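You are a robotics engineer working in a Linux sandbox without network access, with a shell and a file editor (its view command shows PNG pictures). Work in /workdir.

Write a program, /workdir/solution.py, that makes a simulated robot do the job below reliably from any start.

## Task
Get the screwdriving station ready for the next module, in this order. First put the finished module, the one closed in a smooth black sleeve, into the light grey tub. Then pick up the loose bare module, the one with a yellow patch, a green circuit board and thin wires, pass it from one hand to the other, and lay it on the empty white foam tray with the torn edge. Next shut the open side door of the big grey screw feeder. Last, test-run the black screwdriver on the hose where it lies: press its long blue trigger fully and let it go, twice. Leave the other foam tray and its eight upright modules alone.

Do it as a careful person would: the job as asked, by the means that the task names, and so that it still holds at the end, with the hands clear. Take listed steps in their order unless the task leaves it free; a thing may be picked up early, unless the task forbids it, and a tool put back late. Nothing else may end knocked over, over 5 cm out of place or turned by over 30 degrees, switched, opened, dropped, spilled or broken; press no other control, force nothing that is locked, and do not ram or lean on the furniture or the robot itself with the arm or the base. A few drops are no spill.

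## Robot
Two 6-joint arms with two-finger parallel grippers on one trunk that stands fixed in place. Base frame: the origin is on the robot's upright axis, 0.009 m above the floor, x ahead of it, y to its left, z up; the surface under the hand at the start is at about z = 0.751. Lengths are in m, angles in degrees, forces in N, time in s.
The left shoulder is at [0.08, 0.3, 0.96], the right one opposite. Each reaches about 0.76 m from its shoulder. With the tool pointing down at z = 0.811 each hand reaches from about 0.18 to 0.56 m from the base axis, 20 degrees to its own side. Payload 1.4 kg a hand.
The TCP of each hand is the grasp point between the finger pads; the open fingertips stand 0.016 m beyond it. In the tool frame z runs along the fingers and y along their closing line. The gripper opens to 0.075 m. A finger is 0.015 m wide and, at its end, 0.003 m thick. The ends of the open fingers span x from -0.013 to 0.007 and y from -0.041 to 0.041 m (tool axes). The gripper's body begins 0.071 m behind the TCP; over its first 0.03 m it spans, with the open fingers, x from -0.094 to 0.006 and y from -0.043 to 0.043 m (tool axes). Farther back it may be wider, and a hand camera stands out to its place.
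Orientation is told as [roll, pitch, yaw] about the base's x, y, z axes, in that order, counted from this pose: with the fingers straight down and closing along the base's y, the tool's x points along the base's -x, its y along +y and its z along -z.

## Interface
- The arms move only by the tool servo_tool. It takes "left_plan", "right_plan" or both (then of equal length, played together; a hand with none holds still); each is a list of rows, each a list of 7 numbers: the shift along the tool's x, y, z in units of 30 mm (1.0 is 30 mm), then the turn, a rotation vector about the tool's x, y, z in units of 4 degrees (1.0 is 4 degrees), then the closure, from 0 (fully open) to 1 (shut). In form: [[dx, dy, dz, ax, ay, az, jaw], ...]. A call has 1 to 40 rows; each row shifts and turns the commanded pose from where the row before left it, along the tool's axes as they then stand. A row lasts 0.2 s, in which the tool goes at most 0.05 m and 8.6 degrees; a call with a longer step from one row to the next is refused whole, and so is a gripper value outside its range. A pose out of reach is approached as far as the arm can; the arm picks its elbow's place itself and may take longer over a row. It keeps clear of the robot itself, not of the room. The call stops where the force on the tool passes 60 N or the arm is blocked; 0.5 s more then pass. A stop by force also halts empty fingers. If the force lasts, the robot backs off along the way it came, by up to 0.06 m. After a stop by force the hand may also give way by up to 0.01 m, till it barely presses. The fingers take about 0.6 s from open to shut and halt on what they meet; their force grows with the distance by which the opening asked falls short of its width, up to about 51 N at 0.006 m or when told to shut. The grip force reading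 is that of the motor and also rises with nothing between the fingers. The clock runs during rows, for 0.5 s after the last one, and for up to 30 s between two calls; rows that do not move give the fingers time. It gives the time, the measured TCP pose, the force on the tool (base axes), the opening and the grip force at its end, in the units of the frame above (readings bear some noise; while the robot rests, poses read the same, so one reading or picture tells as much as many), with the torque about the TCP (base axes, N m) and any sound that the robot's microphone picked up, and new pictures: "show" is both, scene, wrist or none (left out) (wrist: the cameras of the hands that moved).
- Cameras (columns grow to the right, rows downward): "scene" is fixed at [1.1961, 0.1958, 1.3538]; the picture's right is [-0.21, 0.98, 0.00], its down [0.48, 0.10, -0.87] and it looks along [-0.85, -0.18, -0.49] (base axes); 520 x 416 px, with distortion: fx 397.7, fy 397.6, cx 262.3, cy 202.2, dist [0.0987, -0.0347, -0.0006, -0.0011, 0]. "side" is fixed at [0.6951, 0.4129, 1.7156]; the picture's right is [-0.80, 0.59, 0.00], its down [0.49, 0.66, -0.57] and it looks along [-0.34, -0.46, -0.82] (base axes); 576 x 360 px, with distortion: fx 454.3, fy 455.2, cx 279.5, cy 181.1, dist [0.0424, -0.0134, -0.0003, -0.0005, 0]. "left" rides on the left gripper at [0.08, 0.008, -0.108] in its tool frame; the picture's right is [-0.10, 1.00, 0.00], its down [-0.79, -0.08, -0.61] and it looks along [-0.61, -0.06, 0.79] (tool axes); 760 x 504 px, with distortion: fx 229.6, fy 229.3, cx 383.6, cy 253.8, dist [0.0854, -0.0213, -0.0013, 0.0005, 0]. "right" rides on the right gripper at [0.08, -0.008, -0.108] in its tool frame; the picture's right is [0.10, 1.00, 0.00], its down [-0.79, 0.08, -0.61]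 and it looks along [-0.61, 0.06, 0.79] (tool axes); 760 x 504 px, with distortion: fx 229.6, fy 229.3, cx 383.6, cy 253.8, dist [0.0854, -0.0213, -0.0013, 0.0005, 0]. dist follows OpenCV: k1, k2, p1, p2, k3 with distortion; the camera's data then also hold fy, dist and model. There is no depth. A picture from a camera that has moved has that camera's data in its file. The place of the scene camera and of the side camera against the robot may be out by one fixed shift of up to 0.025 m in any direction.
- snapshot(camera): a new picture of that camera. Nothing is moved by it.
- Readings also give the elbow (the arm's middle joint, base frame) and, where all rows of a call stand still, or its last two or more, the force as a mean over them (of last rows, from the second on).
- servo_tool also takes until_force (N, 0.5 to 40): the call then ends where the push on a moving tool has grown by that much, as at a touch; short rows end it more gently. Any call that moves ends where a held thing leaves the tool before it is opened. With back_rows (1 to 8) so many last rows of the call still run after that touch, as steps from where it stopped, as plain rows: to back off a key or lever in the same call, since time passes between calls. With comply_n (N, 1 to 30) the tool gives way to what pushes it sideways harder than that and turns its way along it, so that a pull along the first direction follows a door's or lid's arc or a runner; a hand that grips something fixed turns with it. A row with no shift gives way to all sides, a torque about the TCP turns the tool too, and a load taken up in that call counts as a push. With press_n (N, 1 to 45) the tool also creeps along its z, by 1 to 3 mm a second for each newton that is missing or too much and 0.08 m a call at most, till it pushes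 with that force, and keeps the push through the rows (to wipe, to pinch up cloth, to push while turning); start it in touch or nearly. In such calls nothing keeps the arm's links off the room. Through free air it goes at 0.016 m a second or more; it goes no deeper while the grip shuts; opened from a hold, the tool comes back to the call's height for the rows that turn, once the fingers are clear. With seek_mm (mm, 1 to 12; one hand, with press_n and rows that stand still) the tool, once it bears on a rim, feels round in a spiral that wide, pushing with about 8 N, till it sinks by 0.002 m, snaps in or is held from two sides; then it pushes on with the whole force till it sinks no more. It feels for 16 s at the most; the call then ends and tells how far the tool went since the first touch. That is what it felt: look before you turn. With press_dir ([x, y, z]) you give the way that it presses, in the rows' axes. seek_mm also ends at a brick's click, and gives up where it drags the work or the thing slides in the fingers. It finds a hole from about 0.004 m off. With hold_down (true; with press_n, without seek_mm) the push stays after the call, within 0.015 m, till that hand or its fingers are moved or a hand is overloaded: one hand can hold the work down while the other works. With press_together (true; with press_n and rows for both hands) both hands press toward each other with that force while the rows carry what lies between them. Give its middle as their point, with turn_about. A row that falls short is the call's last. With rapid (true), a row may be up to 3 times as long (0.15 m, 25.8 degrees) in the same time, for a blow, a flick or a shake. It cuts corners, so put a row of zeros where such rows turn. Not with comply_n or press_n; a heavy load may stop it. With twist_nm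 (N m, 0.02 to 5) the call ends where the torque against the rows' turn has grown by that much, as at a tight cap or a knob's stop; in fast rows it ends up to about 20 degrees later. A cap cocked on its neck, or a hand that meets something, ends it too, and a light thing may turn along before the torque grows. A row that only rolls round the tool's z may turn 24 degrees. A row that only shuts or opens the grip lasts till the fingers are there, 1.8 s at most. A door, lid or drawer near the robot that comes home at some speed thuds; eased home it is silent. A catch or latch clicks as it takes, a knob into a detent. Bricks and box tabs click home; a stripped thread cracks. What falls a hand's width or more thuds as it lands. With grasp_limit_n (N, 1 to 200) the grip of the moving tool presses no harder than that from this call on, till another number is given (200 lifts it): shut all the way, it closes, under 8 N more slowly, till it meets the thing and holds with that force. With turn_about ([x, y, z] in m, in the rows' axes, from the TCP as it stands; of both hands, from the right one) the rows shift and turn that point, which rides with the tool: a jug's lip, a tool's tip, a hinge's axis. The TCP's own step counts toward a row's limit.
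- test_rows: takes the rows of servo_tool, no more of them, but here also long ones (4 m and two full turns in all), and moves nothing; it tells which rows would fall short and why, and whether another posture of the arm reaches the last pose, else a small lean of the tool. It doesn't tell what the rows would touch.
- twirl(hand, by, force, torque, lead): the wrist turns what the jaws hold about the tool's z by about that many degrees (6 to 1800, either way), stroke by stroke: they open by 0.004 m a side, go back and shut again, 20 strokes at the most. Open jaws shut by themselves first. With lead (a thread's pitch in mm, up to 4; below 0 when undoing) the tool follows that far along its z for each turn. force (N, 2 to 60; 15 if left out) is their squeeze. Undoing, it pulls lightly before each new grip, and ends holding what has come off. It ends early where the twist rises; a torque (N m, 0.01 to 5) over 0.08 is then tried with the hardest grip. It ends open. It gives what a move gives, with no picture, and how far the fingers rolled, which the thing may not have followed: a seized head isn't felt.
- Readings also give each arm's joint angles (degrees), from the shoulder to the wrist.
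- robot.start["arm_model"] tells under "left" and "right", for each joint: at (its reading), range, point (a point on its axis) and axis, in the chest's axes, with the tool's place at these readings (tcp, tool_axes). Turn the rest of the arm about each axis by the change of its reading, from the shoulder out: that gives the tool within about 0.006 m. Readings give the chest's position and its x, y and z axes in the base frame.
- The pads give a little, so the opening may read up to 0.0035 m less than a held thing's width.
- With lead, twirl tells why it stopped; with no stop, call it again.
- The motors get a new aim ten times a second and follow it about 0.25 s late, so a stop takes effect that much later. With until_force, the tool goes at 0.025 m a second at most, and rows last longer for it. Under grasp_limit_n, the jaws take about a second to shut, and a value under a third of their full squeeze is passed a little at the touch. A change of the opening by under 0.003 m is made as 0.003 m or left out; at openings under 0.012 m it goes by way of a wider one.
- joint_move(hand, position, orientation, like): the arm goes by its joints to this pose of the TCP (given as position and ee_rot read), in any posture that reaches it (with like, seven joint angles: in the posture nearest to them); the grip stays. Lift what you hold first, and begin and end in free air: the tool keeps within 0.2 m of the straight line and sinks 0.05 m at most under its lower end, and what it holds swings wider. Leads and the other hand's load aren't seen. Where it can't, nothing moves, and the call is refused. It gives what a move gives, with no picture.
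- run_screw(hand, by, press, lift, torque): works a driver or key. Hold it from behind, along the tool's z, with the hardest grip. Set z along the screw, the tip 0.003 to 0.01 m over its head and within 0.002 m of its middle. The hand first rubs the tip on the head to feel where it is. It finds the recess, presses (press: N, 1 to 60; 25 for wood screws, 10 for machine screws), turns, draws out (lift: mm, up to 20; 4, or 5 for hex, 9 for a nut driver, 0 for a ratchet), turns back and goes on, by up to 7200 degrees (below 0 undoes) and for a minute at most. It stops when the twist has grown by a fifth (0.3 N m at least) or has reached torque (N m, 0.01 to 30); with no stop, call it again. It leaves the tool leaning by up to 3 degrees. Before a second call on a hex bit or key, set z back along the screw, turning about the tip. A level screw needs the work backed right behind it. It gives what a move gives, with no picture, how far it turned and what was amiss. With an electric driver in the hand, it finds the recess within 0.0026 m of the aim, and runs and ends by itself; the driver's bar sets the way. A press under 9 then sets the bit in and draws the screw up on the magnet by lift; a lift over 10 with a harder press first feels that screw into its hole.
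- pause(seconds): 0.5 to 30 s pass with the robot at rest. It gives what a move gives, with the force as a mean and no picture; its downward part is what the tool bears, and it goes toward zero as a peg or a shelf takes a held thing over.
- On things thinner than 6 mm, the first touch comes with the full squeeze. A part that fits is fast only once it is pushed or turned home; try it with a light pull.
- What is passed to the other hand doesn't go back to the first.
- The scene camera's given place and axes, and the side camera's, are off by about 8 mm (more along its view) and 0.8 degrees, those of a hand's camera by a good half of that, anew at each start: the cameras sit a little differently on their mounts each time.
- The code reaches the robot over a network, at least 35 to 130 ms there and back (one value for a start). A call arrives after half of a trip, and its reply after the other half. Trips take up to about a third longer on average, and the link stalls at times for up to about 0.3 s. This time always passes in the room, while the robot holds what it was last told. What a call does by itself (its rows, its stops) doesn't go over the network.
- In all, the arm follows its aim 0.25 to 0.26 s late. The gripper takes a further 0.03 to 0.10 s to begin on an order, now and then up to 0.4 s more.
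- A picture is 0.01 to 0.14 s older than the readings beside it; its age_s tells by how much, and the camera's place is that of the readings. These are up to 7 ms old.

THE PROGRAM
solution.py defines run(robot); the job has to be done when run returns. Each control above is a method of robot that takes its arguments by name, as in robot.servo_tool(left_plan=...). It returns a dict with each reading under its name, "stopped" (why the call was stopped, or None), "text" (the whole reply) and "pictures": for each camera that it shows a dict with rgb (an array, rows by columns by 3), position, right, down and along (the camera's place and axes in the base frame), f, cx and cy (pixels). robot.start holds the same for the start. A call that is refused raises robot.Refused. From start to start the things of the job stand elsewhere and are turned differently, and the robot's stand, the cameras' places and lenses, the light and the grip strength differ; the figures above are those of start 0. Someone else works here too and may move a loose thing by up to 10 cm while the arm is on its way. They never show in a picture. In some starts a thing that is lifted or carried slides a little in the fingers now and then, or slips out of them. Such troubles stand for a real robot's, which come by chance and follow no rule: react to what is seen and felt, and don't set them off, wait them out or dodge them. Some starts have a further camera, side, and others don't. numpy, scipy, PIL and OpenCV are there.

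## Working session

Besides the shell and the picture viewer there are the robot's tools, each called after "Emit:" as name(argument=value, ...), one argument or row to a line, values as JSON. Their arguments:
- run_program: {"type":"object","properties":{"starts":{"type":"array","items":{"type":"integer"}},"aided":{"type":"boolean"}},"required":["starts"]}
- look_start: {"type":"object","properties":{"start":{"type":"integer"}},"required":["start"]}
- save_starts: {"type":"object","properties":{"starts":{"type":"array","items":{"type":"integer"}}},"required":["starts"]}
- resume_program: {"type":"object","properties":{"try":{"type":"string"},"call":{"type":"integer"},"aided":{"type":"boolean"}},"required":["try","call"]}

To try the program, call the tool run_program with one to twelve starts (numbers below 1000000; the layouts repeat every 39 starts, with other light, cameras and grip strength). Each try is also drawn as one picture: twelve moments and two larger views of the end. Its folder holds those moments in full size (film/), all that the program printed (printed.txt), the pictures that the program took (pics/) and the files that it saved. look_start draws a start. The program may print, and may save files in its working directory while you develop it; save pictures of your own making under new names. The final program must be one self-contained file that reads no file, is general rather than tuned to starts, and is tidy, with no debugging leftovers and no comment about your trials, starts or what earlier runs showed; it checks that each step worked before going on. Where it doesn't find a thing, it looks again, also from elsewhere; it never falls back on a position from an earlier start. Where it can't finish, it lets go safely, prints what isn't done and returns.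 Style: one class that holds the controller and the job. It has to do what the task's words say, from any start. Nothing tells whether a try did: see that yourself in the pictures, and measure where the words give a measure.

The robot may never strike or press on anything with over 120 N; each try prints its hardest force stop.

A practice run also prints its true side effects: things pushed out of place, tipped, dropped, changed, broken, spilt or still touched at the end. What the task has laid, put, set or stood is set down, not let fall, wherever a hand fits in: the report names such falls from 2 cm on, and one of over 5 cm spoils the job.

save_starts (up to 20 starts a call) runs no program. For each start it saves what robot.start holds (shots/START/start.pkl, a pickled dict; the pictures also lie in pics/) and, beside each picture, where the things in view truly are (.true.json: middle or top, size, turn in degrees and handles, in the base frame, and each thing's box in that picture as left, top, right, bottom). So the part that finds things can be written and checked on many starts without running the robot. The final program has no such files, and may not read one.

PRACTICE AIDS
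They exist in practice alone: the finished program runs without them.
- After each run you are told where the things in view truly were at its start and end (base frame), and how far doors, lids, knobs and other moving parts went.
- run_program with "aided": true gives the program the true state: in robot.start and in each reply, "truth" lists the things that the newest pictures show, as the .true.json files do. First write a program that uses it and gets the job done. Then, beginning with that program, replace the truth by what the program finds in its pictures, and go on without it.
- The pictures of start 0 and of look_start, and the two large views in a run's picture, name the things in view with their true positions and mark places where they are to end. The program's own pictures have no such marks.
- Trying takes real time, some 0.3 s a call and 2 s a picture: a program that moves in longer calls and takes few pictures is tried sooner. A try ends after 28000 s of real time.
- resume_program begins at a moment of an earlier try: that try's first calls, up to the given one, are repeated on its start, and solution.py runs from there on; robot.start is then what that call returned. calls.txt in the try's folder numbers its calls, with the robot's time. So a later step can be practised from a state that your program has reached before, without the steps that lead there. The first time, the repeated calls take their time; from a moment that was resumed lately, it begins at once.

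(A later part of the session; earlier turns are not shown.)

```bash
cd /workdir && md5sum solution.py dev/bak/solution_v2.py && python3 -m py_compile solution.py && echo compiled && wc -l solution.py && grep -n "^class \|^def " solution.py; grep -n "open(\|np.load\|pickle\|imwrite\|truth" solution.py | head; ls runs | tail -12
```

```text
d0dc08cc2052d7f916b97c42dea10a15  solution.py
d0dc08cc2052d7f916b97c42dea10a15  dev/bak/solution_v2.py
compiled
1815 solution.py
49:def turn(axis, angle):
61:def frame(position=(0, 0, 0), axes=np.eye(3)):
69:def from_vector(vector):
73:def to_vector(pose):
78:def inverse(pose):
82:def moved(pose, points):
87:def norm(vectors):
91:def rows_between(start, goal):
97:def bearing(vector):
101:def aim(heading, tilt, roll=0.0):
106:def combinations(*ranges):
111:def masked_blur(image, mask, sigma):
116:def surroundings(image, mask):
125:def peak(score):
135:def project(view, points):
148:def rays(view, pixels):
156:def sample(image, pixels):
161:def packed(image):
167:def unpacked(data, shape):
172:def block(low, high, pose=np.eye(4)):
178:def skin(colour, low, high, faces, rounding=(0, 0, 0), weight=1.0, steps=7, least=-1.0):
202:def mat_beside(box, face):
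290:def corners(name):
295:def raised(poses, height=HOVER):
299:def drawn_back(poses, length):
303:def require(condition, setback):
308:class Station:
1814:def run(robot):
049_start435589
049_start543455
049_start614776
049_start731880
050_start474904
050_start512819
050_start553178
050_start598554
050_start648620
050_start826122
050_start858342
050_start891890
```

View /workdir/runs/050_start474904/film.png

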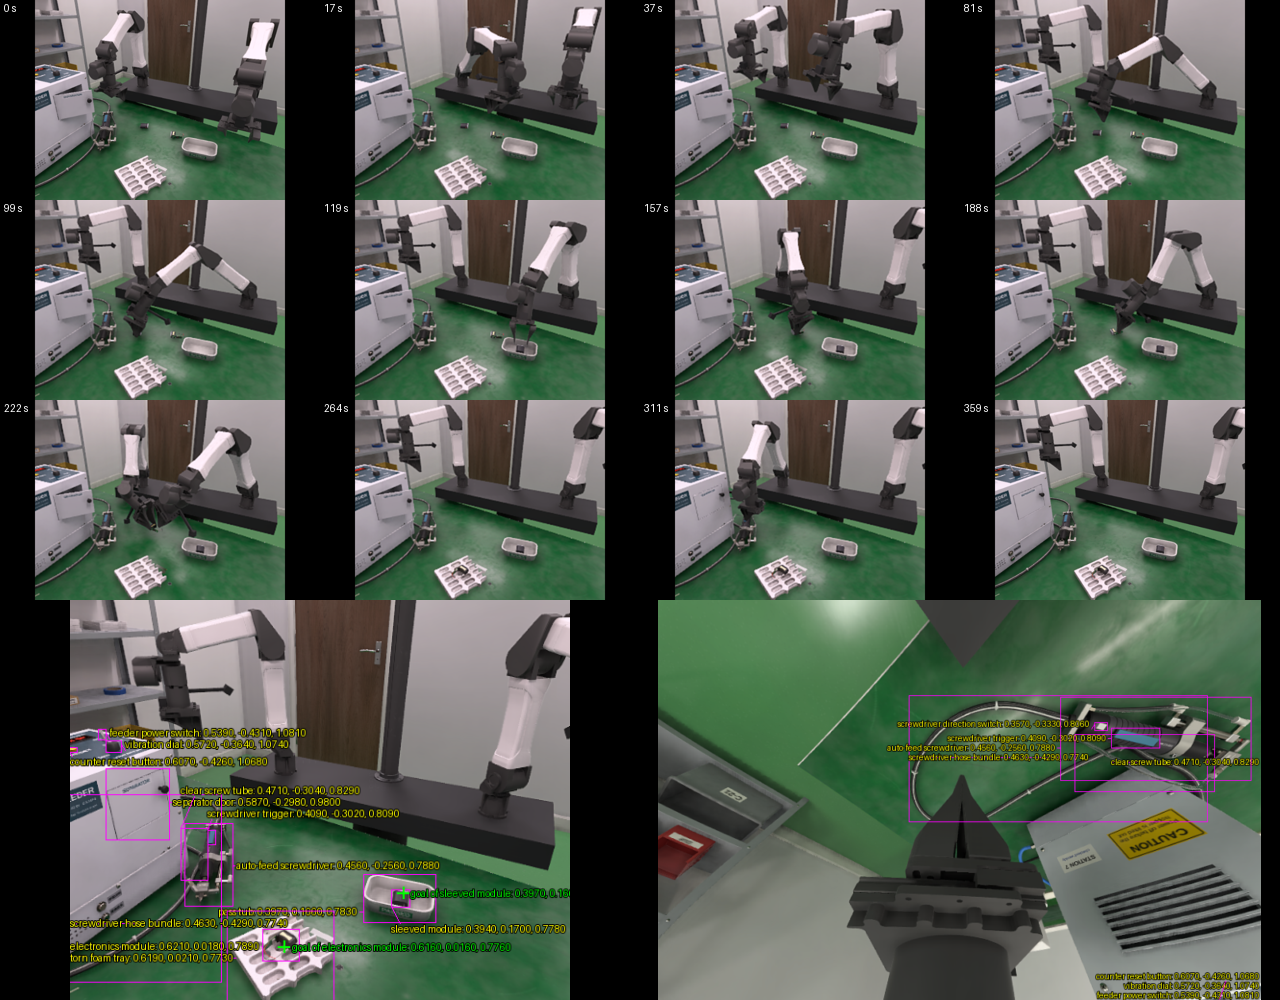

